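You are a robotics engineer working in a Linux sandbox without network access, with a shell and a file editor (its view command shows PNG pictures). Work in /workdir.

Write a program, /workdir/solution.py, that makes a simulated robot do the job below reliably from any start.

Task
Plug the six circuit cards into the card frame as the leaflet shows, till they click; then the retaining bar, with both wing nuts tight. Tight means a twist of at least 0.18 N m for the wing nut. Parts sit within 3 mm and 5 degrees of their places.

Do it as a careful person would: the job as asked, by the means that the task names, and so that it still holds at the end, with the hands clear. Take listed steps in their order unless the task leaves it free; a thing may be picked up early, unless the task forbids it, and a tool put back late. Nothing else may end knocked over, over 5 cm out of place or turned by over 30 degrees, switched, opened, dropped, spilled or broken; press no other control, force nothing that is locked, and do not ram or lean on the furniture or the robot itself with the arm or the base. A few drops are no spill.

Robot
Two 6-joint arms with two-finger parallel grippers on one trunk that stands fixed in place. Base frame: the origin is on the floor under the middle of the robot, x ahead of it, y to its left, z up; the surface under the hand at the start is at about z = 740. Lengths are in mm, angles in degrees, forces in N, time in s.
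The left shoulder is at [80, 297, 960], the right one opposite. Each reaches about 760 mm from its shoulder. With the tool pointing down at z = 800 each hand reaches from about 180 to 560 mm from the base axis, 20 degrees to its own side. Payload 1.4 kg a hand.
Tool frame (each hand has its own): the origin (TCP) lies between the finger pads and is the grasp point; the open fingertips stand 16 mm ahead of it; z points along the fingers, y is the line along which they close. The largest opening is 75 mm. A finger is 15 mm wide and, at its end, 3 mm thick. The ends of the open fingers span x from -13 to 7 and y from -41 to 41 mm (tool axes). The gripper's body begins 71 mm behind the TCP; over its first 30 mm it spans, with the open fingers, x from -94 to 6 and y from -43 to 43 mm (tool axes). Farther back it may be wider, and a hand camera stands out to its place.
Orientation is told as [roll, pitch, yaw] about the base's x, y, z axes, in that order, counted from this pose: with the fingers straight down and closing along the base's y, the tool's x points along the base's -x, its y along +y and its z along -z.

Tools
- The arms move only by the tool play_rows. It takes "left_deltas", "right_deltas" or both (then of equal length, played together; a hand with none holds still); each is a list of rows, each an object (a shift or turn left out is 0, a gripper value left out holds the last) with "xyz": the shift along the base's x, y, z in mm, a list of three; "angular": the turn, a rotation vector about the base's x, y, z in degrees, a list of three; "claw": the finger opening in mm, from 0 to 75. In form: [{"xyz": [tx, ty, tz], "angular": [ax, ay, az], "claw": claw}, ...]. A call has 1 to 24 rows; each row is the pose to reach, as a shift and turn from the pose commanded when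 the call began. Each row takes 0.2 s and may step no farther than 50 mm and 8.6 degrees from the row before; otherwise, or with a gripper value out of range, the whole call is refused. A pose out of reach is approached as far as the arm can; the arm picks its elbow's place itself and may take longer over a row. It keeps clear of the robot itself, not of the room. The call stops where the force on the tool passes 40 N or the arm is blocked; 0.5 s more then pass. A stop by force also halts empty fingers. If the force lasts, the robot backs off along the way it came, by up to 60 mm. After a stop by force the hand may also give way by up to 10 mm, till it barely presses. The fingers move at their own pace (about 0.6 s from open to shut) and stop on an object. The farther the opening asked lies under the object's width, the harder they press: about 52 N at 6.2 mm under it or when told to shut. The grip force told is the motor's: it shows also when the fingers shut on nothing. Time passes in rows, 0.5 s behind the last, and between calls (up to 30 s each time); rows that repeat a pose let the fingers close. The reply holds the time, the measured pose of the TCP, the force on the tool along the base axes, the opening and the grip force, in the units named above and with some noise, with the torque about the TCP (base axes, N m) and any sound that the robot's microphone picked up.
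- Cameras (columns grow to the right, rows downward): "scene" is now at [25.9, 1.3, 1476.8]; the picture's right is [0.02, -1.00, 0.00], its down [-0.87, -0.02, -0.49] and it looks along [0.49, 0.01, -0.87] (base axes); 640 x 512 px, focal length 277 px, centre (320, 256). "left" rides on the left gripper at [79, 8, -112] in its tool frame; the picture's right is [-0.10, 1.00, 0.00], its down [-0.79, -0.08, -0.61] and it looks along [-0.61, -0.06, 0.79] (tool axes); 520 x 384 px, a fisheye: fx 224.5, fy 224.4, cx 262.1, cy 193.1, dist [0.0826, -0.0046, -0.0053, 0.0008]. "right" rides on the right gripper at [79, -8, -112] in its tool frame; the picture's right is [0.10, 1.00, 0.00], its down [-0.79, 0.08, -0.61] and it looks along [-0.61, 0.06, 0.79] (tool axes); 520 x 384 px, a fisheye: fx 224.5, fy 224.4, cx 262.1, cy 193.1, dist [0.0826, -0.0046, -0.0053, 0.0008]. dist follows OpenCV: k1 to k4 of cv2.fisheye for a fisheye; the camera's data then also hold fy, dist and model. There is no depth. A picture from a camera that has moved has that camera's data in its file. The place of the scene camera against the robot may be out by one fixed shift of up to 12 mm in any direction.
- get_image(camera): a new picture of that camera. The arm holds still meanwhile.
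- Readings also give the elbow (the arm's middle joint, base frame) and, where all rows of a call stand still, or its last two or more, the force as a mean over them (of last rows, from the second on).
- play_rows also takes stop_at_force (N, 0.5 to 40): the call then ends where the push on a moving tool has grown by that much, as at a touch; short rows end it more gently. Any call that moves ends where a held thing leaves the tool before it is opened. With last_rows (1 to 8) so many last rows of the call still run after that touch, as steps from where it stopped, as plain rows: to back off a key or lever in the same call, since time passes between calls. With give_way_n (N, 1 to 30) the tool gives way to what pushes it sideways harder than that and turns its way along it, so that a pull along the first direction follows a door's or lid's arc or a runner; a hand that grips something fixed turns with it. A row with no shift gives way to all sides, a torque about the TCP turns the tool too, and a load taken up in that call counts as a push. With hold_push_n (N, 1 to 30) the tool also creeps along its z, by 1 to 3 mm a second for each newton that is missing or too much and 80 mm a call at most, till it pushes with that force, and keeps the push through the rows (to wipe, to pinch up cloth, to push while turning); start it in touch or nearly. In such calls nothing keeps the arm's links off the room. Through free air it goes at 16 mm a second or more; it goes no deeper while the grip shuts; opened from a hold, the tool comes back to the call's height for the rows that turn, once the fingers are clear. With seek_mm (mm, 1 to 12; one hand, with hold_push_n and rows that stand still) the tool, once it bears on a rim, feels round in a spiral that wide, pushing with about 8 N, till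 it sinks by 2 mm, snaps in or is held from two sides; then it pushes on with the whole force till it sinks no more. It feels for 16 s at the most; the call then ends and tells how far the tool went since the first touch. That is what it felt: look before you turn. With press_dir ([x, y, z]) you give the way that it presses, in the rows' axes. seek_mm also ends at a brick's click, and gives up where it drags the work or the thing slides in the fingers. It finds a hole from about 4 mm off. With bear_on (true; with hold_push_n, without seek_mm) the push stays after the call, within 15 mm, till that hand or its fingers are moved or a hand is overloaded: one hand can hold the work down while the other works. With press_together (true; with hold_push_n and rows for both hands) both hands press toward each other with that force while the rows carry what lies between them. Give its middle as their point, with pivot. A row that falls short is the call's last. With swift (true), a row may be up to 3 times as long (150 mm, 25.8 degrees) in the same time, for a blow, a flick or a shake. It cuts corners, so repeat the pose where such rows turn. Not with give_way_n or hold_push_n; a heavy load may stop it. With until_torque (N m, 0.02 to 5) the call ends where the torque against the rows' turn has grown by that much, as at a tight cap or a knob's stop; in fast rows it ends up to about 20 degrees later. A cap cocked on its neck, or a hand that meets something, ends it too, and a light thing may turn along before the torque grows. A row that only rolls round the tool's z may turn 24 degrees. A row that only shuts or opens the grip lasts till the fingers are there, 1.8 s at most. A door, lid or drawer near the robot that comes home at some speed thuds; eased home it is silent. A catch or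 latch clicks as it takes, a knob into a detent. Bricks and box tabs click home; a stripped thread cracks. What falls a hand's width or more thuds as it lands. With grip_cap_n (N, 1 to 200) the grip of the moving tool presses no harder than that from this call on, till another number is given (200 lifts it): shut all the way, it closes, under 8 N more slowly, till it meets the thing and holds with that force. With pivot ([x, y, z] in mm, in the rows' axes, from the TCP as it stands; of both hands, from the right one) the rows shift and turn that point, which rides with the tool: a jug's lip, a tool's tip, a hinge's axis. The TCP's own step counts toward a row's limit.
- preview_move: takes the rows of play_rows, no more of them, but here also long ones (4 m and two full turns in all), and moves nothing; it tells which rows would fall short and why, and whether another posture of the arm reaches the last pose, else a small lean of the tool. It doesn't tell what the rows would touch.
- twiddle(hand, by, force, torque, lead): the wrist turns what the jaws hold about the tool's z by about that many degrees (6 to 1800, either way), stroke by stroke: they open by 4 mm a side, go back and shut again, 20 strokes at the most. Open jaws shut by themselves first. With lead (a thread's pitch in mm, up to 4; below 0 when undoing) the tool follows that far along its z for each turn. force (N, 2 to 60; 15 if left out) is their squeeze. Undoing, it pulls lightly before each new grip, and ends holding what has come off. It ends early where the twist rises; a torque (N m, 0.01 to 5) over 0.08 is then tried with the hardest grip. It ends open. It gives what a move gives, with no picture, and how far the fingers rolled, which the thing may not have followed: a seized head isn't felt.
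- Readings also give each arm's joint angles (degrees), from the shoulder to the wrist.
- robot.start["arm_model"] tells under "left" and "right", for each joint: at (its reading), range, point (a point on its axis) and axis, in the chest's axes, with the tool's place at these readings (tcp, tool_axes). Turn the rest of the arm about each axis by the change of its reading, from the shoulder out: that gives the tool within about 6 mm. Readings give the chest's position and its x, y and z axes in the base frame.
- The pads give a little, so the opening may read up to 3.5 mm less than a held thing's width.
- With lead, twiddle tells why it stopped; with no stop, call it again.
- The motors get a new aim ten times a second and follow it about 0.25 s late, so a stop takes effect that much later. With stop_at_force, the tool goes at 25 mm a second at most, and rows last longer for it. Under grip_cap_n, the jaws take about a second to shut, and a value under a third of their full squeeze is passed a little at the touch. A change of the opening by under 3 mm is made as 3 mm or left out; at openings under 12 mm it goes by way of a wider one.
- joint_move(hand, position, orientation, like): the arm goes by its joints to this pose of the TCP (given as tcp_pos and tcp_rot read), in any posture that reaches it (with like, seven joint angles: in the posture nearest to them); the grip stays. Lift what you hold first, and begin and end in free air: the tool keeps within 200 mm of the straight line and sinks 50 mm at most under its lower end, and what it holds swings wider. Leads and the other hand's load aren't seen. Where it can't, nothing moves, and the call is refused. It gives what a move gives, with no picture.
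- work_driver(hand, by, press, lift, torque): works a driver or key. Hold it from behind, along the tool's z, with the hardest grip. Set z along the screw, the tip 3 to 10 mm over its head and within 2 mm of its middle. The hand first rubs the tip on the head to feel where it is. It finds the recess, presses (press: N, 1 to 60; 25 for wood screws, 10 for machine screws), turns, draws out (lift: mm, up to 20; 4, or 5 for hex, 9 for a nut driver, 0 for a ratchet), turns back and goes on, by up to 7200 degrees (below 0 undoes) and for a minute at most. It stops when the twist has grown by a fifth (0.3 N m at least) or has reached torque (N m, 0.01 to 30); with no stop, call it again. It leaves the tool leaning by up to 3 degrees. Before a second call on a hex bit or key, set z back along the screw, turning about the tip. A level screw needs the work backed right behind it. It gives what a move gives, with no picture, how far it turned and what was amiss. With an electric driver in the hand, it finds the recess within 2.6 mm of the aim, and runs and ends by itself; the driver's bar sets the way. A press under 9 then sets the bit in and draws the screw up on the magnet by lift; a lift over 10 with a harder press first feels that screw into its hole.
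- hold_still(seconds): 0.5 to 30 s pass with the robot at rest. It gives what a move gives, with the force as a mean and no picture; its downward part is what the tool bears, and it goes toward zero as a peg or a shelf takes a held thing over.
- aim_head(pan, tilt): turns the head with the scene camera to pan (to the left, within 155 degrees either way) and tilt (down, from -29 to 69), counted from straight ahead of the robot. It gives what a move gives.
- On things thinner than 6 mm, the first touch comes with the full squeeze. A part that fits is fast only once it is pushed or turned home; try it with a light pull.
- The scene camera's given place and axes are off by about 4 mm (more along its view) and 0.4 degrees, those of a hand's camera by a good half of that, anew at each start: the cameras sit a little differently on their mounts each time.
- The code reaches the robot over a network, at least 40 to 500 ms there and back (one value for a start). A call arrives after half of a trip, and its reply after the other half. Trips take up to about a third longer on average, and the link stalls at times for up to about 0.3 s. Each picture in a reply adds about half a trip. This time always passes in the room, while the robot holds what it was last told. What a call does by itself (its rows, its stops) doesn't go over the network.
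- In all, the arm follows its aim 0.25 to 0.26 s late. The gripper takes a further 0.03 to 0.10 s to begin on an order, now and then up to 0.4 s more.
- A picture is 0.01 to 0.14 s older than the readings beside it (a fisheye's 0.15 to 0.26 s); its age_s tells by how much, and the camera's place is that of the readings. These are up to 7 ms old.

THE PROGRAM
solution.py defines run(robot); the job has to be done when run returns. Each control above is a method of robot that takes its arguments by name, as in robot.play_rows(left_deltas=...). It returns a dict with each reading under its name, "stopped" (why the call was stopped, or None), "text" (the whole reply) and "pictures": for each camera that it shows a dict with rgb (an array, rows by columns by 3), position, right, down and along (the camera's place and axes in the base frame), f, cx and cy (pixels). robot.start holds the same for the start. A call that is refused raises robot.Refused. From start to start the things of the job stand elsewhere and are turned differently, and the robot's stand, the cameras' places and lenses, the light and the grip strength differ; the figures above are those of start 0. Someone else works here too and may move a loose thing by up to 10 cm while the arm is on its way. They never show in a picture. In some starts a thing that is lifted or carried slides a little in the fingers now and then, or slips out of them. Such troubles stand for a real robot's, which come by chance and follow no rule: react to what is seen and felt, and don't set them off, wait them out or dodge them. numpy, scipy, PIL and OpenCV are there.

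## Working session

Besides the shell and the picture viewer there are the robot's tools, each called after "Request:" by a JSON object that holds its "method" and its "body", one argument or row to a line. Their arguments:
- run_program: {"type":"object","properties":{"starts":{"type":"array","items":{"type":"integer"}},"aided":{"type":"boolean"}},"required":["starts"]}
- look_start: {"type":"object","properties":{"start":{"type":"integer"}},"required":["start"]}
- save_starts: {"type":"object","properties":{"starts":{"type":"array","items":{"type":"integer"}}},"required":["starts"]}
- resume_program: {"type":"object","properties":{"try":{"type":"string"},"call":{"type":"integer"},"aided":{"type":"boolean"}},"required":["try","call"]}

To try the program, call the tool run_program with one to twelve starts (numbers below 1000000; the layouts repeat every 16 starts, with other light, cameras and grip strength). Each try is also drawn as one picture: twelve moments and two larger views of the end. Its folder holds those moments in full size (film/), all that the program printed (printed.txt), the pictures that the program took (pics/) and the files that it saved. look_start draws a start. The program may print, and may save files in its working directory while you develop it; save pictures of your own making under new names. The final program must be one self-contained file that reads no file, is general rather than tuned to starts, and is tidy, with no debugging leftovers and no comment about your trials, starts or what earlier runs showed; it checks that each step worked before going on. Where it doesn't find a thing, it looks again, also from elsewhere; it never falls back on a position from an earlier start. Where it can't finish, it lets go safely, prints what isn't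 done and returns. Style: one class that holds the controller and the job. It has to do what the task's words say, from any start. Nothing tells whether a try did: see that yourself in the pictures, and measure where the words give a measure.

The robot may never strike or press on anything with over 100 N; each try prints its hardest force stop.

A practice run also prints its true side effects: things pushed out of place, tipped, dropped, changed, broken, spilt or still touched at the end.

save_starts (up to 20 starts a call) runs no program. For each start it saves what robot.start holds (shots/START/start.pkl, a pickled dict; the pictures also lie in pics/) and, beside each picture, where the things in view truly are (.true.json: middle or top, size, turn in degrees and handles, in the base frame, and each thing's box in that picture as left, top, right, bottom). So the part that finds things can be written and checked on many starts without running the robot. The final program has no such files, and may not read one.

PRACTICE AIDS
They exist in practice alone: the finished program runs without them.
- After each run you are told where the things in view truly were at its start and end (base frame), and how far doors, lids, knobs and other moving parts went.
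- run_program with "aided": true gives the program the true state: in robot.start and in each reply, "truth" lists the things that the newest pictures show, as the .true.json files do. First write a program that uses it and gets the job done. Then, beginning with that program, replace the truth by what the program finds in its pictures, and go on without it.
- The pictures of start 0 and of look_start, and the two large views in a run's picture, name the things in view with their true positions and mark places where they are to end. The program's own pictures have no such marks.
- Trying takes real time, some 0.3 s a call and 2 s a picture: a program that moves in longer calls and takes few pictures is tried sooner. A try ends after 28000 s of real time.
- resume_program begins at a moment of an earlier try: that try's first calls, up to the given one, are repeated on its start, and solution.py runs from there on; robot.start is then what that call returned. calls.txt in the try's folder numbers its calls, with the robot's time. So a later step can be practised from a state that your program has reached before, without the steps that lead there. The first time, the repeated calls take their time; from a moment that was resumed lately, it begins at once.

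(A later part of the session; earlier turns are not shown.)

```bash
cd /workdir && wc -l src/*.py dev/*.py dev/*.sh && cat src/00_head.py src/04_const.py src/05_const.py src/10_geom.py src/15_kin.py
```

```text
    17 src/00_head.py
    20 src/04_const.py
    30 src/05_const.py
    63 src/10_geom.py
   119 src/15_kin.py
   313 src/20_vision.py
    72 src/25_search.py
   149 src/30_models.py
    63 src/35_room.py
   226 src/50_core.py
   202 src/55_move.py
   121 src/60_survey.py
   104 src/65_hold.py
    73 src/70_cards.py
    40 src/72_bar.py
   162 src/74_nuts.py
   170 src/76_screw.py
    32 src/80_job.py
    45 dev/base.py
    21 dev/body.py
    21 dev/body2.py
    25 dev/body3.py
    21 dev/body4.py
    24 dev/body5.py
    35 dev/c1.py
    34 dev/c2.py
    21 dev/c3.py
    56 dev/dbg.py
    30 dev/e1.py
    38 dev/e2.py
    24 dev/e3.py
    43 dev/e4.py
    20 dev/e5.py
     3 dev/ed.py
    20 dev/f1.py
    28 dev/f2.py
    12 dev/f3.py
    17 dev/g0.py
    22 dev/g1.py
    22 dev/k1.py
    45 dev/kin.py
    16 dev/kin0.py
    13 dev/lay.py
    93 dev/lib.py
    25 dev/mont.py
    11 dev/nutdata.py
    16 dev/o1.py
     9 dev/o2.py
     6 dev/off.py
    26 dev/rp.py
    14 dev/s1.py
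    18 dev/truth.py
     9 dev/w1.py
    24 dev/x1.py
    16 dev/x10.py
    15 dev/x11.py
    23 dev/x2.py
     7 dev/x3.py
    17 dev/x4.py
     7 dev/x5.py
    16 dev/x6.py
    17 dev/x7.py
    23 dev/x8.py
    20 dev/x9.py
     2 dev/xall.py
     8 dev/xnuts.py
     2 dev/mk.sh
     3 dev/t.sh
  3059 total
"""Plugs six circuit cards into the card frame, lays the retaining bar on and tightens the wing nuts.

The arms are soft and their readings are off, so every step is steered by fitting solid models
of the things to the hand cameras' pictures. Poses are 4 x 4 matrices in millimetres; angles
are in degrees.
"""
from functools import lru_cache
from itertools import product
from types import SimpleNamespace as Bag

import cv2
import numpy as np
from numpy.linalg import norm
from scipy.ndimage import median_filter
from scipy.optimize import linear_sum_assignment
from scipy.spatial.transform import Rotation

# The robot.
SIDE = {'left': 1, 'right': -1}
DOWN = np.diag([-1.0, 1.0, -1.0])
FINGERTIP, WRIST = 15.1, (-44, 0, -166.3)
HAND_CORNERS = np.array([(x, s * y, z) for s in (-1, 1) for x, y, z in (
    (0, 37.5, 0), (0, 54, -52), (88, 2, -125), (-38, 45, -38), (-89, 53, -58))])
JOINT_LOW = np.array([-146.0, -86.0, 22.0, -86.0, 10.0, -116.0])
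JOINT_HIGH = np.array([170.0, 116.0, 170.0, 86.0, 170.0, 116.0])
JOINT_STIFFNESS = np.array([80.0, 80.0, 80.0, 10.0, 10.0, 10.0])   # N m per radian
JOINT_FRICTION = np.array([0.29, 0.76, 0.43, 0.39, 0.45, 0.35])    # degrees that a joint trails
JOINT_DROOP = np.array([0.0, 0.12, 0.08, 0.0, 0.0, 0.0])
JOINT_BACKLASH = np.array([0.15, 0.0, 0.0, 0.0, 0.05, 0.05])
JOINT_SAG = np.array([0.0, 0.09, 0.16, 0.5, 0.1, 0.0])             # degrees per N m
JOINT_PLAY = np.array([0.15, 0.12, 0.15, 0.18, 0.18, 0.15])

# Where each arm's errors and each large thing's place lie in the filter's state.
STATE = {'left': np.arange(24), 'right': np.arange(24, 48), 'frame': np.arange(48, 51),
         'card board': np.arange(51, 54), 'clamp board': np.arange(54, 57)}
LANDMARKS = ('frame', 'card board', 'clamp board')

# Red, green, blue as a lit top face shows them, and how far off that may be.
COLOURS = {
    'unknown': (128, 115, 100, 150), 'mat': (125, 112, 105, 35), 'wood': (235, 180, 112, 35),
    'table': (195, 130, 85, 45),
    'strip': (205, 152, 98, 40), 'steel': (160, 147, 130, 110), 'plate': (175, 160, 135, 80),
    'panel': (170, 45, 32, 35), 'board': (170, 112, 62, 30), 'socket': (85, 125, 75, 25),
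    'guide': (48, 38, 34, 22), 'hole': (20, 20, 15, 25), 'finger': (60, 50, 46, 30),
    'card': (225, 148, 70, 35), 'yellow': (250, 200, 50, 35),
    'blue': (85, 115, 190, 30), 'red': (225, 55, 45, 35), 'white': (250, 240, 220, 35),
    'green': (65, 165, 70, 35), 'black': (70, 60, 58, 45)}

# The leaflet: the handles' colours from slot 1 to slot 6.
LEAFLET = ('yellow', 'blue', 'red', 'white', 'green', 'black')

# The things, each measured from the middle of its foot.
TABLE, BOARD_TOP = 740.0, 10.0
SLOTS = (-90.0, -54.0, -18.0, 18.0, 54.0, 90.0)
STUDS = (-118.0, 118.0)
SOCKET_TOP, GUIDE_TOP, POST_TOP, STUD_TOP = 38.7, 76.2, 109.9, 127.0
CARD_HOME, CARD_TAB, CARD_SHOULDER, CARD_TOP = 29.8, 8.0, 65.8, 77.8
CARD_OPENING, BAR_OPENING = 66, 36
HOLDERS = tuple(product((50.0, 0.0, -50.0), (-90.0, 30.0)))
BAR_THICKNESS = 7.0
NUT_MIDDLE, NUT_WINGS, NUT_OPENING = (0.0, 0.0, 9.0), (0.0, 0.0, 12.0), 46
HEADINGS = np.arange(0, 360, 10)
IMPOSSIBLE = 100.0   # the cost of a way that cannot be gone
BENCH_MIDDLE, FRAME_DRAW = (400.0, 0.0, TABLE), 30.0
TIGHT = 0.28   # N m over the twist of a nut that runs freely
NUTS = ('first wing nut', 'second wing nut')
NUT_LOOSE, NUT_SEAT, PITCH = STUD_TOP - 5.3, POST_TOP + BAR_THICKNESS, 0.8
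# ------------------------------------------------------------------ poses

def rot_x(deg):
    c, s = np.cos(np.radians(deg)), np.sin(np.radians(deg))
    return np.array([[1, 0, 0], [0, c, -s], [0, s, c]])


def rot_y(deg):
    c, s = np.cos(np.radians(deg)), np.sin(np.radians(deg))
    return np.array([[c, 0, s], [0, 1, 0], [-s, 0, c]])


def rot_z(deg):
    c, s = np.cos(np.radians(deg)), np.sin(np.radians(deg))
    return np.array([[c, -s, 0], [s, c, 0], [0, 0, 1]])


def rot_vec(degrees):
    return cv2.Rodrigues(np.radians(np.asarray(degrees, float)))[0]


def vec_of(rotation):
    return Rotation.from_matrix(rotation).as_rotvec(degrees=True)


def pose(place=(0, 0, 0), rotation=np.eye(3)):
    result = np.eye(4)
    result[:3, :3], result[:3, 3] = rotation, place
    return result


def flat(x, y, z, yaw=0.0):
    return pose((x, y, z), rot_z(yaw))


def inv(a):
    return pose(-a[:3, :3].T @ a[:3, 3], a[:3, :3].T)


def carry(a, points):
    return np.asarray(points, float) @ a[:3, :3].T + a[:3, 3]


def nudge(step):
    """The pose for a shift (mm) and a rotation vector (degrees)."""
    return pose(step[:3], rot_vec(step[3:]))


def step_of(a):
    return np.r_[a[:3, 3], vec_of(a[:3, :3])]


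def yaw_of(a):
    return np.degrees(np.arctan2(a[1, 0] - a[0, 1], a[0, 0] + a[1, 1]))


def wrap(deg, period=360.0):
    return (deg + period / 2) % period - period / 2


def unit(v):
    return v / np.maximum(norm(v, axis=-1, keepdims=True), 1e-9)


# ------------------------------------------------------------------ the arms

def arm_pose(hand, joints):
    """The tool's pose for the six joint angles."""
    s = SIDE[hand]
    base, shoulder, elbow, pitch, swing, roll = joints
    turn = rot_z(-s * base)
    place = np.array([60.0, 300.0 * s, 960.0]) + turn @ (20, 0, 0)
    for joint, link in ((rot_y(shoulder), (0, 0, 264)), (rot_y(elbow - 90), (245, 0, 60)),
                        (rot_y(pitch - 90), (0, 0, -74)),
                        (rot_x(s * (swing - 90)) @ rot_z(s * roll), WRIST)):
        turn = turn @ joint
        place = place + turn @ link
    return pose(place, turn @ DOWN)


def arm_joints(hand, tool):
    """The joint angles for a tool pose, elbow up; beyond reach the arm comes out straight."""
    s = SIDE[hand]
    wrist = carry(tool, WRIST) - (60, 300 * s, 960)
    bearing = np.degrees(np.arctan2(wrist[1], wrist[0]))
    m = rot_z(-bearing) @ tool[:3, :3] @ DOWN
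    lean = np.arctan2(m[0, 2], m[2, 2])
    out = np.hypot(wrist[0], wrist[1]) - 20 + 74 * np.sin(lean)
    up = wrist[2] + 74 * np.cos(lean)
    upper, fore = 264.0, np.hypot(245, 60)
    fold = np.arccos(np.clip((out ** 2 + up ** 2 - upper ** 2 - fore ** 2) / (2 * upper * fore), -1, 1))
    shoulder = np.arctan2(out, up) - np.arctan2(fore * np.sin(fold), upper + fore * np.cos(fold))
    elbow = fold + np.arctan2(60, 245)
    joints = np.degrees([0, shoulder, elbow, lean + np.pi - shoulder - elbow,
                         np.pi / 2 - s * np.arcsin(np.clip(m[1, 2], -1, 1)),
                         s * np.arctan2(m[1, 0], m[1, 1])])
    joints[0] = -s * bearing
    return joints


def room_left(hand, tool):
    """Degrees to the nearest joint limit, or their worth to the trunk; below zero is out of reach."""
    joints = arm_joints(hand, tool)
    x, y, z = carry(tool, HAND_CORNERS).T
    trunk = np.minimum(np.max([x - 175, z - 880, np.abs(y) - 443], 0), np.hypot(x - 54, np.abs(y) - 300) - 84)
    return min((joints - JOINT_LOW).min(), (JOINT_HIGH - joints).min(), trunk.min() / 2)


def arm_jacobian(hand, joints):
    """Shift (mm) and turn (degrees) of the tool, in base axes, per degree of each joint."""
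    here = arm_pose(hand, joints)
    moved = [arm_pose(hand, joints + 0.01 * axis) for axis in np.eye(6)]
    return np.array([np.r_[m[:3, 3] - here[:3, 3], vec_of(m[:3, :3] @ here[:3, :3].T)]
                     for m in moved]).T / 0.01


def aim(place, yaw, lean=0.0):
    """A tool pose: fingers down, leaning forward by `lean`, then turned to `yaw`."""
    return pose(place, rot_z(yaw) @ rot_y(-lean) @ DOWN)



def weight_torques(hand, joints):
    """Roughly what the arm's own weight asks of each joint, in N m."""
    def energy(angles):
        elbow = rot_y(angles[1]) @ (0, 0, 264)
        wrist = elbow + rot_y(angles[1] + angles[2] - 90) @ (245, 0, 60)
        gripper = carry(arm_pose(hand, angles), (-35, 0, -110))
        return 9.81e-3 * (1.2 * elbow[2] + 0.95 * wrist[2] + 0.95 * gripper[2])

    here = energy(joints)
    return np.array([here - energy(joints + 0.01 * axis) for axis in np.eye(6)]) / np.radians(0.01)


def yielding(hand, joints, force):
    """How far the joints' aims must lead for the tool to exert a force (N, base axes)."""
    lever = np.degrees(arm_jacobian(hand, joints)[:3]) / 1000
    return np.degrees(lever.T @ force / JOINT_STIFFNESS)


def spread_about(axes, spread):
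    """The covariance of a pose that is this unsure (mm, degrees) along and about some axes in it."""
    turn = axes[:3, :3]
    lever = np.block([[turn, np.radians(np.cross(axes[:3, 3], turn.T)).T], [np.zeros((3, 3)), turn]])
    return lever @ np.diag(np.square(spread)) @ lever.T


def shifted(a, shift):
    return pose(a[:3, 3] + shift, a[:3, :3])


def raised(a, height):
    return shifted(a, (0, 0, height))


def turned(a, degrees, pivot):
    """A pose turned by a rotation vector about a point."""
    return pose(pivot) @ pose(rotation=rot_vec(degrees)) @ pose(-np.asarray(pivot)) @ a


def between(a, b, share):
    turn = rot_vec(share * vec_of(b[:3, :3] @ a[:3, :3].T))
    return pose(a[:3, 3] + share * (b[:3, 3] - a[:3, 3]), turn @ a[:3, :3])


def gap(a, b):
    """Distance and angle between two poses."""
    return norm(b[:3, 3] - a[:3, 3]), norm(vec_of(b[:3, :3] @ a[:3, :3].T))


def parking(hand):
    """A pose out of the other arm's way and out of the head camera's view of the bench."""
    return aim((200, 480 * SIDE[hand], 1000), 40 * SIDE[hand])


def bearing_of(hand, place):
    return np.degrees(np.arctan2(place[1] - 300 * SIDE[hand], place[0] - 60))


def range_of(hand, place):
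    return np.hypot(place[..., 0] - 60, place[..., 1] - 300 * SIDE[hand])
```

```bash
cd /workdir && cat src/20_vision.py src/25_search.py
```

```text
# ------------------------------------------------------------------ solid models

def loft(bottom, top, colour, smooth=False):
    """The convex solid between two polygons; a smooth one shows only its outline."""
    bottom, top = np.asarray(bottom, float), np.asarray(top, float)
    middle = np.vstack([bottom, top]).mean(0)
    n = len(bottom)

    def plane(corners):
        normal = np.linalg.svd(corners - corners.mean(0))[2][2]
        normal = normal * np.sign(normal @ (corners.mean(0) - middle))
        return np.r_[normal, normal @ corners.mean(0)]

    planes = [plane(np.array([bottom[i], bottom[(i + 1) % n], top[(i + 1) % n], top[i]]))
              for i in range(n)] + [plane(bottom), plane(top)]
    edges = []
    for i in range(n):
        j = (i + 1) % n
        edges += [(bottom[i], bottom[j], i, n, False), (top[i], top[j], i, n + 1, False),
                  (bottom[j], top[j], i, j, smooth)]
    return Bag(corners=np.vstack([bottom, top]), planes=np.array(planes), edges=edges,
               colour=colour)


def prism(outline, z0, z1, colour, smooth=False):
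    return loft([(*p, z0) for p in outline], [(*p, z1) for p in outline], colour, smooth)


def box(xs, ys, zs, colour):
    return prism([(xs[i], ys[j]) for i, j in ((0, 0), (1, 0), (1, 1), (0, 1))], *zs, colour)


def ring(x, y, z, radius, sides=14, turn=0.0):
    angles = np.radians(turn + 360.0 * np.arange(sides) / sides)
    return [(x + radius * np.cos(a), y + radius * np.sin(a), z) for a in angles]


def rod(x, y, zs, radius, colour, top_radius=None):
    return loft(ring(x, y, zs[0], radius), ring(x, y, zs[1], top_radius or radius), colour, True)


def blind(solid):
    """The same solid as a mere backdrop or occluder: its own edges are not fitted."""
    return Bag(**{**vars(solid), 'edges': []})


def placed(solids, where):
    """The solids, carried to a pose."""
    result = []
    for solid in solids:
        normals = solid.planes[:, :3] @ where[:3, :3].T
        result.append(Bag(
            corners=carry(where, solid.corners), colour=solid.colour,
            planes=np.c_[normals, solid.planes[:, 3] + normals @ where[:3, 3]],
            edges=[(carry(where, a), carry(where, b), *rest) for a, b, *rest in solid.edges]))
    return result


def model_of(solids, spacing=3.0):
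    """Solids with points strung along their edges, ready for fitting."""
    points, tangents, sides, outline = [], [], [], []
    for solid in solids:
        for a, b, one, other, outline_only in solid.edges:
            count = max(1, int(round(norm(b - a) / spacing)))
            points += [a + (b - a) * (k + 0.5) / count for k in range(count)]
            tangents += [unit(b - a)] * count
            sides += [solid.planes[[one, other], :3]] * count
            outline += [outline_only] * count
    centres = np.array([(s.corners.min(0) + s.corners.max(0)) / 2 for s in solids])
    return Bag(solids=solids, points=np.array(points), tangents=np.array(tangents),
               sides=np.array(sides), outline=np.array(outline), centres=centres,
               radii=np.array([norm(s.corners - c, axis=1).max()
                               for s, c in zip(solids, centres)]))


def cast(model, eye, rays):
    """Distance, solid and face normal of the first thing that each unit ray meets."""
    distance = np.full(len(rays), np.inf)
    which = np.full(len(rays), -1)
    normal = np.zeros((len(rays), 3))
    offsets = model.centres - eye
    near = (offsets ** 2).sum(1) - np.maximum(rays @ offsets.T, 0) ** 2 < model.radii ** 2
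    for index in np.flatnonzero(near.any(0)):
        planes = model.solids[index].planes
        rows = np.flatnonzero(near[:, index])
        slope = rays[rows] @ planes[:, :3].T
        slope[np.abs(slope) < 1e-9] = 1e-9
        reach = (planes[:, 3] - planes[:, :3] @ eye) / slope
        entries = np.where(slope < 0, reach, -np.inf)
        enter = entries.max(1)
        hit = ((enter < np.where(slope > 0, reach, np.inf).min(1)) & (enter > 0)
               & (enter < distance[rows]))
        distance[rows[hit]], which[rows[hit]] = enter[hit], index
        normal[rows[hit]] = planes[entries[hit].argmax(1), :3]
    return distance, which, normal


def paint(model, eye, rays):
    """The colour expected along each ray, how far it may be trusted, and the solid seen."""
    _, which, normal = cast(model, eye, rays)
    table = np.array([COLOURS[s.colour] for s in model.solids] + [COLOURS['unknown']], float)
    shade = np.where(which < 0, 1.0, 0.62 + 0.38 * np.clip(normal[:, 2], 0, 1))
    return table[which, :3] * shade[:, None], table[which, 3] * shade, which


# ------------------------------------------------------------------ pictures

def view_of(picture):
    """A picture with its lens and its camera's pose as read."""
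    axes = np.c_[picture['right'], picture['down'], picture['along']]
    image = np.asarray(picture['rgb'], np.float32)
    view = Bag(raw=image, image=image, focal=np.array([picture['f'], picture.get('fy', picture['f'])]),
               centre=np.array([picture['cx'], picture['cy']]) - 0.5, dist=picture.get('dist'),
               pose=pose(picture['position'], Rotation.from_matrix(axes).as_matrix()),
               free=np.zeros(image.shape[:2], np.float32))
    view.free[3:-3, 3:-3] = 1
    if view.dist is not None:
        rows, columns = np.indices(image.shape[:2])
        view.free[np.hypot(columns - view.centre[0], rows - view.centre[1]) > 252] = 0
    return view


def bend(view, angle):
    return angle * np.polyval([*view.dist[::-1], 1.0], angle ** 2)


def project(view, points):
    """Pixels of points given in the camera's frame."""
    if view.dist is None:
        return points[..., :2] / np.maximum(points[..., 2:], 1e-3) * view.focal + view.centre
    aside = np.maximum(norm(points[..., :2], axis=-1, keepdims=True), 1e-9)
    radius = bend(view, np.minimum(np.arctan2(aside, points[..., 2:]), 1.5))
    return points[..., :2] / aside * radius * view.focal + view.centre


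def rays_of(view, pixels):
    """Unit rays through pixels, in the camera's frame."""
    plane = (np.asarray(pixels, float) - view.centre) / view.focal
    if view.dist is None:
        return unit(np.concatenate([plane, np.ones_like(plane[..., :1])], -1))
    angles = np.linspace(0, 1.5, 300)
    angle = np.interp(norm(plane, axis=-1, keepdims=True), bend(view, angles), angles)
    return np.concatenate([unit(plane) * np.sin(angle), np.cos(angle)], -1)


def sample(image, pixels, mode=cv2.INTER_LINEAR):
    """Image values at an (n, m, 2) array of pixels."""
    return cv2.remap(image, np.ascontiguousarray(pixels, np.float32), None, mode)


def visible_edges(view, model, seen):
    """Edge points that show when the model has the pose `seen` in the camera's frame."""
    eye = inv(seen)[:3, 3]
    facing = np.einsum('nkd,nd->nk', model.sides, eye - model.points) > 0
    index = np.flatnonzero(np.where(model.outline, facing[:, 0] != facing[:, 1], facing.any(1)))
    pixels = project(view, carry(seen, model.points[index]))
    index = index[sample(view.free, pixels[None])[0] > 0.99] if len(index) else index
    offsets = model.points[index] - eye
    index = index[cast(model, eye, unit(offsets))[0] > norm(offsets, axis=1) - 0.35]
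    points = model.points[index]
    pixels = project(view, carry(seen, points))
    along = project(view, carry(seen, points + 0.1 * model.tangents[index])) - pixels
    scale = view.focal[0] / norm(points - eye, axis=1)
    keep = norm(along, axis=1) > 0.025 * scale
    along = unit(along[keep])
    return index[keep], pixels[keep], np.c_[-along[:, 1], along[:, 0]]


def edge_evidence(view, model, seen, span):
    """For each visible edge point, how much the picture looks like that edge along its normal."""
    index, pixels, normals = visible_edges(view, model, seen)
    if len(index) < 4:
        return None
    back = inv(seen)
    (lo, lo_doubt, _), (hi, hi_doubt, _) = (
        paint(model, back[:3, 3], rays_of(view, pixels + s * normals) @ back[:3, :3].T)
        for s in (-0.9, 0.9))
    contrast = hi - lo
    strength = norm(contrast, axis=1)
    doubt = np.maximum(lo_doubt, hi_doubt)
    signed = strength > doubt
    offsets = np.arange(-span - 1, span + 1.01, 0.5)
    grid = pixels[:, None] + offsets[:, None] * normals[:, None]
    along = np.c_[normals[:, 1], -normals[:, 0]][:, None]
    profile = sum(sample(view.image, grid + s * along, cv2.INTER_CUBIC) for s in (-0.8, 0, 0.8)) / 3
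    slope = profile[:, 2:] - profile[:, :-2]
    response = np.where(signed[:, None], np.einsum('nkc,nc->nk', slope, unit(contrast)),
                        norm(slope, axis=2))
    response = np.maximum(response, 0) * (sample(view.free, grid)[:, 1:-1] > 0.99)
    left, mid, right = response[:, :-2], response[:, 1:-1], response[:, 2:]
    peak = (mid > left) & (mid >= right)
    place = offsets[2:-2] + 0.25 * (left - right) / np.minimum(left - 2 * mid + right, -1e-6)
    score = np.where(peak, mid ** 2 / (mid ** 2 + 22.0 ** 2), 0)
    best = np.argsort(-score, axis=1)[:, :5]
    weight = np.where(signed, np.clip(strength / 70, 0.3, 1), 0.5)
    keep = (strength > 8) | (doubt > 60)
    return Bag(index=index[keep], points=model.points[index[keep]], pixels=pixels[keep],
               normals=normals[keep], weight=weight[keep],
               place=np.take_along_axis(np.clip(place, -span, span), best, 1)[keep],
               score=np.take_along_axis(score, best, 1)[keep])


def edge_terms(view, evidence, seen, blur):
    """Jacobian, residuals and weights of the edge points for a small move in the model's frame."""
    def offset(shift):
        pixels = project(view, carry(seen, evidence.points + shift))
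        return ((pixels - evidence.pixels) * evidence.normals).sum(1)

    now = offset(0.0)
    gradient = np.stack([(offset(0.05 * axis) - now) / 0.05 for axis in np.eye(3)], 1)
    jacobian = np.c_[gradient, np.radians(np.cross(evidence.points, gradient))]
    miss = evidence.place - now[:, None]
    belief = evidence.score * np.exp(-0.5 * (miss / blur) ** 2)
    total = belief.sum(1) + 1e-9
    support = total / (total + 0.15)
    return jacobian, (belief * miss).sum(1) / total, evidence.weight * support


def fit_edges(views, model, start, spread, spans=(10, 5, 3), prior=None):
    """Refine a model's pose in one or more views.

    `views` pairs each view with the pose that leads from the frame of `start` to its
    camera. `spread` tells how far (mm, degrees, in the model's frame) the pose may lie
    from `prior`. The result's quality is the share of edge points found where they belong.
    """
    prior = start if prior is None else prior
    spread = np.asarray(spread, float)
    stiffness = np.diag(spread ** -2.0) if spread.ndim == 1 else np.linalg.inv(spread)
    found = Bag(pose=start, quality=0.0, count=0, spread=np.linalg.inv(stiffness))
    for span in spans:
        evidence = [(view, to_camera, edge_evidence(view, model, to_camera @ found.pose, span))
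                    for view, to_camera in views]
        evidence = [e for e in evidence if e[2] is not None and len(e[2].index) > 3]
        if not evidence:
            return Bag(**{**vars(found), 'quality': 0.0})
        for blur in np.geomspace(0.55 * span, max(0.2 * span, 0.7), 6):
            terms = [edge_terms(view, e, to_camera @ found.pose, blur)
                     for view, to_camera, e in evidence]
            jacobian, miss, weight = (np.concatenate(part) for part in zip(*terms))
            weighted = jacobian.T * weight / max(blur, 1.0) ** 2
            normal = weighted @ jacobian + stiffness
            pull = weighted @ miss - stiffness @ step_of(inv(prior) @ found.pose)
            found.pose = found.pose @ nudge(np.linalg.solve(normal, pull))
        found.quality = weight.sum() / sum(e.weight.sum() for _, _, e in evidence)
        found.count, found.spread = len(weight), np.linalg.inv(normal)
    return found


def plan_view(view, camera, middle, half, pitch):
    """The picture laid out on a level plane round `middle`: colours, validity and plane points."""
    ticks = np.arange(-round(half / pitch), round(half / pitch) + 1) * pitch
    points = np.stack(np.broadcast_arrays(ticks[:, None], ticks[None, :], 0.0), -1) + middle
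    pixels = project(view, carry(inv(camera), points))
    coarse = pitch * view.focal[0] / norm(camera[:3, 3] - middle)
    image = cv2.GaussianBlur(view.image, (0, 0), max(0.45 * coarse, 0.3))
    return sample(image, pixels), (sample(view.free, pixels) > 0.99).astype(np.float32), points


def opponent(colours):
    """Brightness and two stressed colour differences, which shading alters little."""
    r, g, b = np.moveaxis(np.log(colours + 12.0), -1, 0)
    return np.stack([(r + g + b) / 3, 2.5 * (r - g), 1.5 * (g - b)], -1).astype(np.float32)


def match(view, camera, model, guess, height, size, reach, turns, pitch):
    """Correlate the model's looks with the picture over level shifts and turns about the vertical.

    `size` is the template's radius on the plane `height` above the guess. Returns
    (score, pose) for each turn, best first.
    """
    middle = guess[:3, 3] + (0, 0, height)
    image, valid, points = plan_view(view, camera, middle, size + reach, pitch)
    image = opponent(image) * valid[..., None]
    rim = round((size + reach) / pitch) - round(size / pitch)
    inner = points[rim:len(points) - rim, rim:len(points) - rim]
    results = []

    def slide(big, small):
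        return cv2.matchTemplate(big, np.ascontiguousarray(small, np.float32), cv2.TM_CCORR)

    for turn in turns:
        trial = pose(guess[:3, 3], rot_z(turn) @ guess[:3, :3])
        eye = carry(inv(trial), camera[:3, 3])
        colour, doubt, which = paint(model, eye, unit(carry(inv(trial), inner.reshape(-1, 3)) - eye))
        mask = ((which >= 0) * np.minimum(1, (45 / doubt) ** 2)).reshape(inner.shape[:2])
        looks = opponent(cv2.GaussianBlur(colour.reshape(inner.shape), (0, 0), 0.6))
        count = np.maximum(slide(valid, mask), 1e-3)
        cross, image_power = slide(image, looks * mask[..., None]), slide((image ** 2).sum(2), mask)
        looks_power = slide(valid, (looks ** 2).sum(2) * mask)
        for c in range(3):
            image_sum = slide(np.ascontiguousarray(image[..., c]), mask)
            looks_sum = slide(valid, looks[..., c] * mask)
            cross -= image_sum * looks_sum / count
            image_power -= image_sum ** 2 / count
            looks_power -= looks_sum ** 2 / count
        share = count / max(mask.sum(), 1e-3)
        score = cross / np.sqrt(np.maximum(image_power * looks_power, 1e-3 * count ** 2))
        score *= np.clip(share / 0.7, 0, 1) ** 0.5
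        i, j = np.unravel_index(score.argmax(), score.shape)
        results.append((float(score[i, j]), pose(((i - rim) * pitch, (j - rim) * pitch, 0)) @ trial))
    return sorted(results, key=lambda result: -result[0])


def colours_at(view, model, seen, points):
    """The colours of those points of a model that show in the picture."""
    points = np.asarray(points, float)
    eye = inv(seen)[:3, 3]
    pixels = project(view, carry(seen, points))[None]
    shows = ((cast(model, eye, unit(points - eye))[0] > norm(points - eye, axis=1) - 0.6)
             & (sample(view.free, pixels)[0] > 0.99))
    return sample(view.image, pixels)[0][shows]


def edge_maps(image, free):
    """How much each pixel looks like a short edge, for eight directions of the edge's normal."""
    down, across = np.gradient(np.log(cv2.GaussianBlur(image, (0, 0), 0.8) + 15), axis=(0, 1))
    maps, straight = [], 0
    for angle in np.arange(24) * np.pi / 24:
        c, s = np.cos(angle), np.sin(angle)
        slope = norm(c * across + s * down, axis=2) - 0.7 * norm(c * down - s * across, axis=2)
        slope = np.maximum(slope, 0).astype(np.float32)
        maps.append(slope ** 2 / (slope ** 2 + 0.06 ** 2))
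        end = np.round((-13 * s, 13 * c)).astype(int)
        line = cv2.line(np.zeros((27, 27), np.uint8), 13 - end, 13 + end, 1)
        straight = np.maximum(straight, cv2.morphologyEx(maps[-1], cv2.MORPH_OPEN, line))
    return np.maximum(np.array(maps[::3]) - 0.8 * cv2.dilate(straight, np.ones((2, 2))), 0) * free


def directions(normals):
    return np.round(np.arctan2(normals[:, 1], normals[:, 0]) * 8 / np.pi).astype(int) % 8


def silhouette(view, model, seen):
    """Pixels and normals of the edges that part a model from what lies behind it."""
    _, pixels, normals = visible_edges(view, model, seen)
    inside = [cast(model, inv(seen)[:3, 3], rays_of(view, pixels + side * normals) @ seen[:3, :3])[1] >= 0
              for side in (-0.8, 0.8)]
    return pixels[inside[0] != inside[1]], normals[inside[0] != inside[1]]


def likely_places(view, camera, model, rests, middle, half):
    """Places on a level plane where a small thing's outline shows, as (score, point), best first."""
    colours, valid, points = plan_view(view, camera, middle, half, 1.0)
    maps = [cv2.GaussianBlur(m, (0, 0), 0.8) for m in edge_maps(colours, cv2.erode(valid, np.ones((5, 5))))]
    above = Bag(focal=np.array([1e3, 1e3]), centre=np.array([24.0, 24.0]), dist=None,
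                free=np.ones((49, 49), np.float32))
    from_above = pose((0, 0, 1e3), np.array([[0, 1, 0], [1, 0, 0], [0, 0, -1]]))
    score = 0
    for rest in rests:
        pixels, normals = silhouette(above, model, from_above @ rest)
        kernels = np.zeros((8, 49, 49), np.float32)
        np.add.at(kernels, (directions(normals), *np.round(pixels.T[::-1]).astype(int)), 1 / len(pixels))
        score = np.maximum(score, sum(cv2.filter2D(m, -1, k) for m, k in zip(maps, kernels)))
    peaks = (score == cv2.dilate(score, np.ones((31, 31)))) & (score > 0.05)
    return sorted(zip(score[peaks].tolist(), points[peaks]), key=lambda place: -place[0])


def outline_scores(view, maps, model, camera, where, shifts):
    """How well the picture shows a model's outline, for each of some small shifts of it."""
    pixels, normals = silhouette(view, model, inv(camera) @ where)
    middle = carry(where, model.points.mean(0))
    moves = project(view, carry(inv(camera), middle + shifts)) - project(view, carry(inv(camera), middle))
    columns, rows = np.round(pixels + moves[:, None]).astype(int).T
    found = maps[directions(normals)[:, None], rows.clip(0, maps.shape[1] - 1), columns.clip(0, maps.shape[2] - 1)]
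    return found.sum(0) / (len(pixels) + 12)


def best_rest(views, model, rests, spot):
    """Which of some resting poses near a spot the pictures show: its score and its fit."""
    maps = [edge_maps(view.image, view.free) for view, _ in views]
    shifts = np.array(list(product(range(-14, 15), range(-14, 15), [0])), float)
    trials = []
    for rest in rests:
        scores = [outline_scores(view, m, model, camera, shifted(rest, spot), shifts).reshape(29, 29)
                  for (view, camera), m in zip(views, maps)]
        total = np.mean([score + cv2.dilate(score, np.ones((3, 3))) for score in scores], 0) / 2
        trials.append((total.max(), shifted(rest, spot + shifts[total.argmax()])))
    fits = []
    for score, where in sorted(trials, key=lambda trial: -trial[0])[:6]:
        spread = spread_about(inv(where) @ pose(carry(where, model.points.mean(0))), [5, 5, 1, 4, 4, 10])
        fits.append((score, fit_edges([(view, inv(camera)) for view, camera in views], model, where,
                                      spread, (3, 3, 2))))
    return max(fits, key=lambda fit: 2 * fit[0] + fit[1].quality)
```

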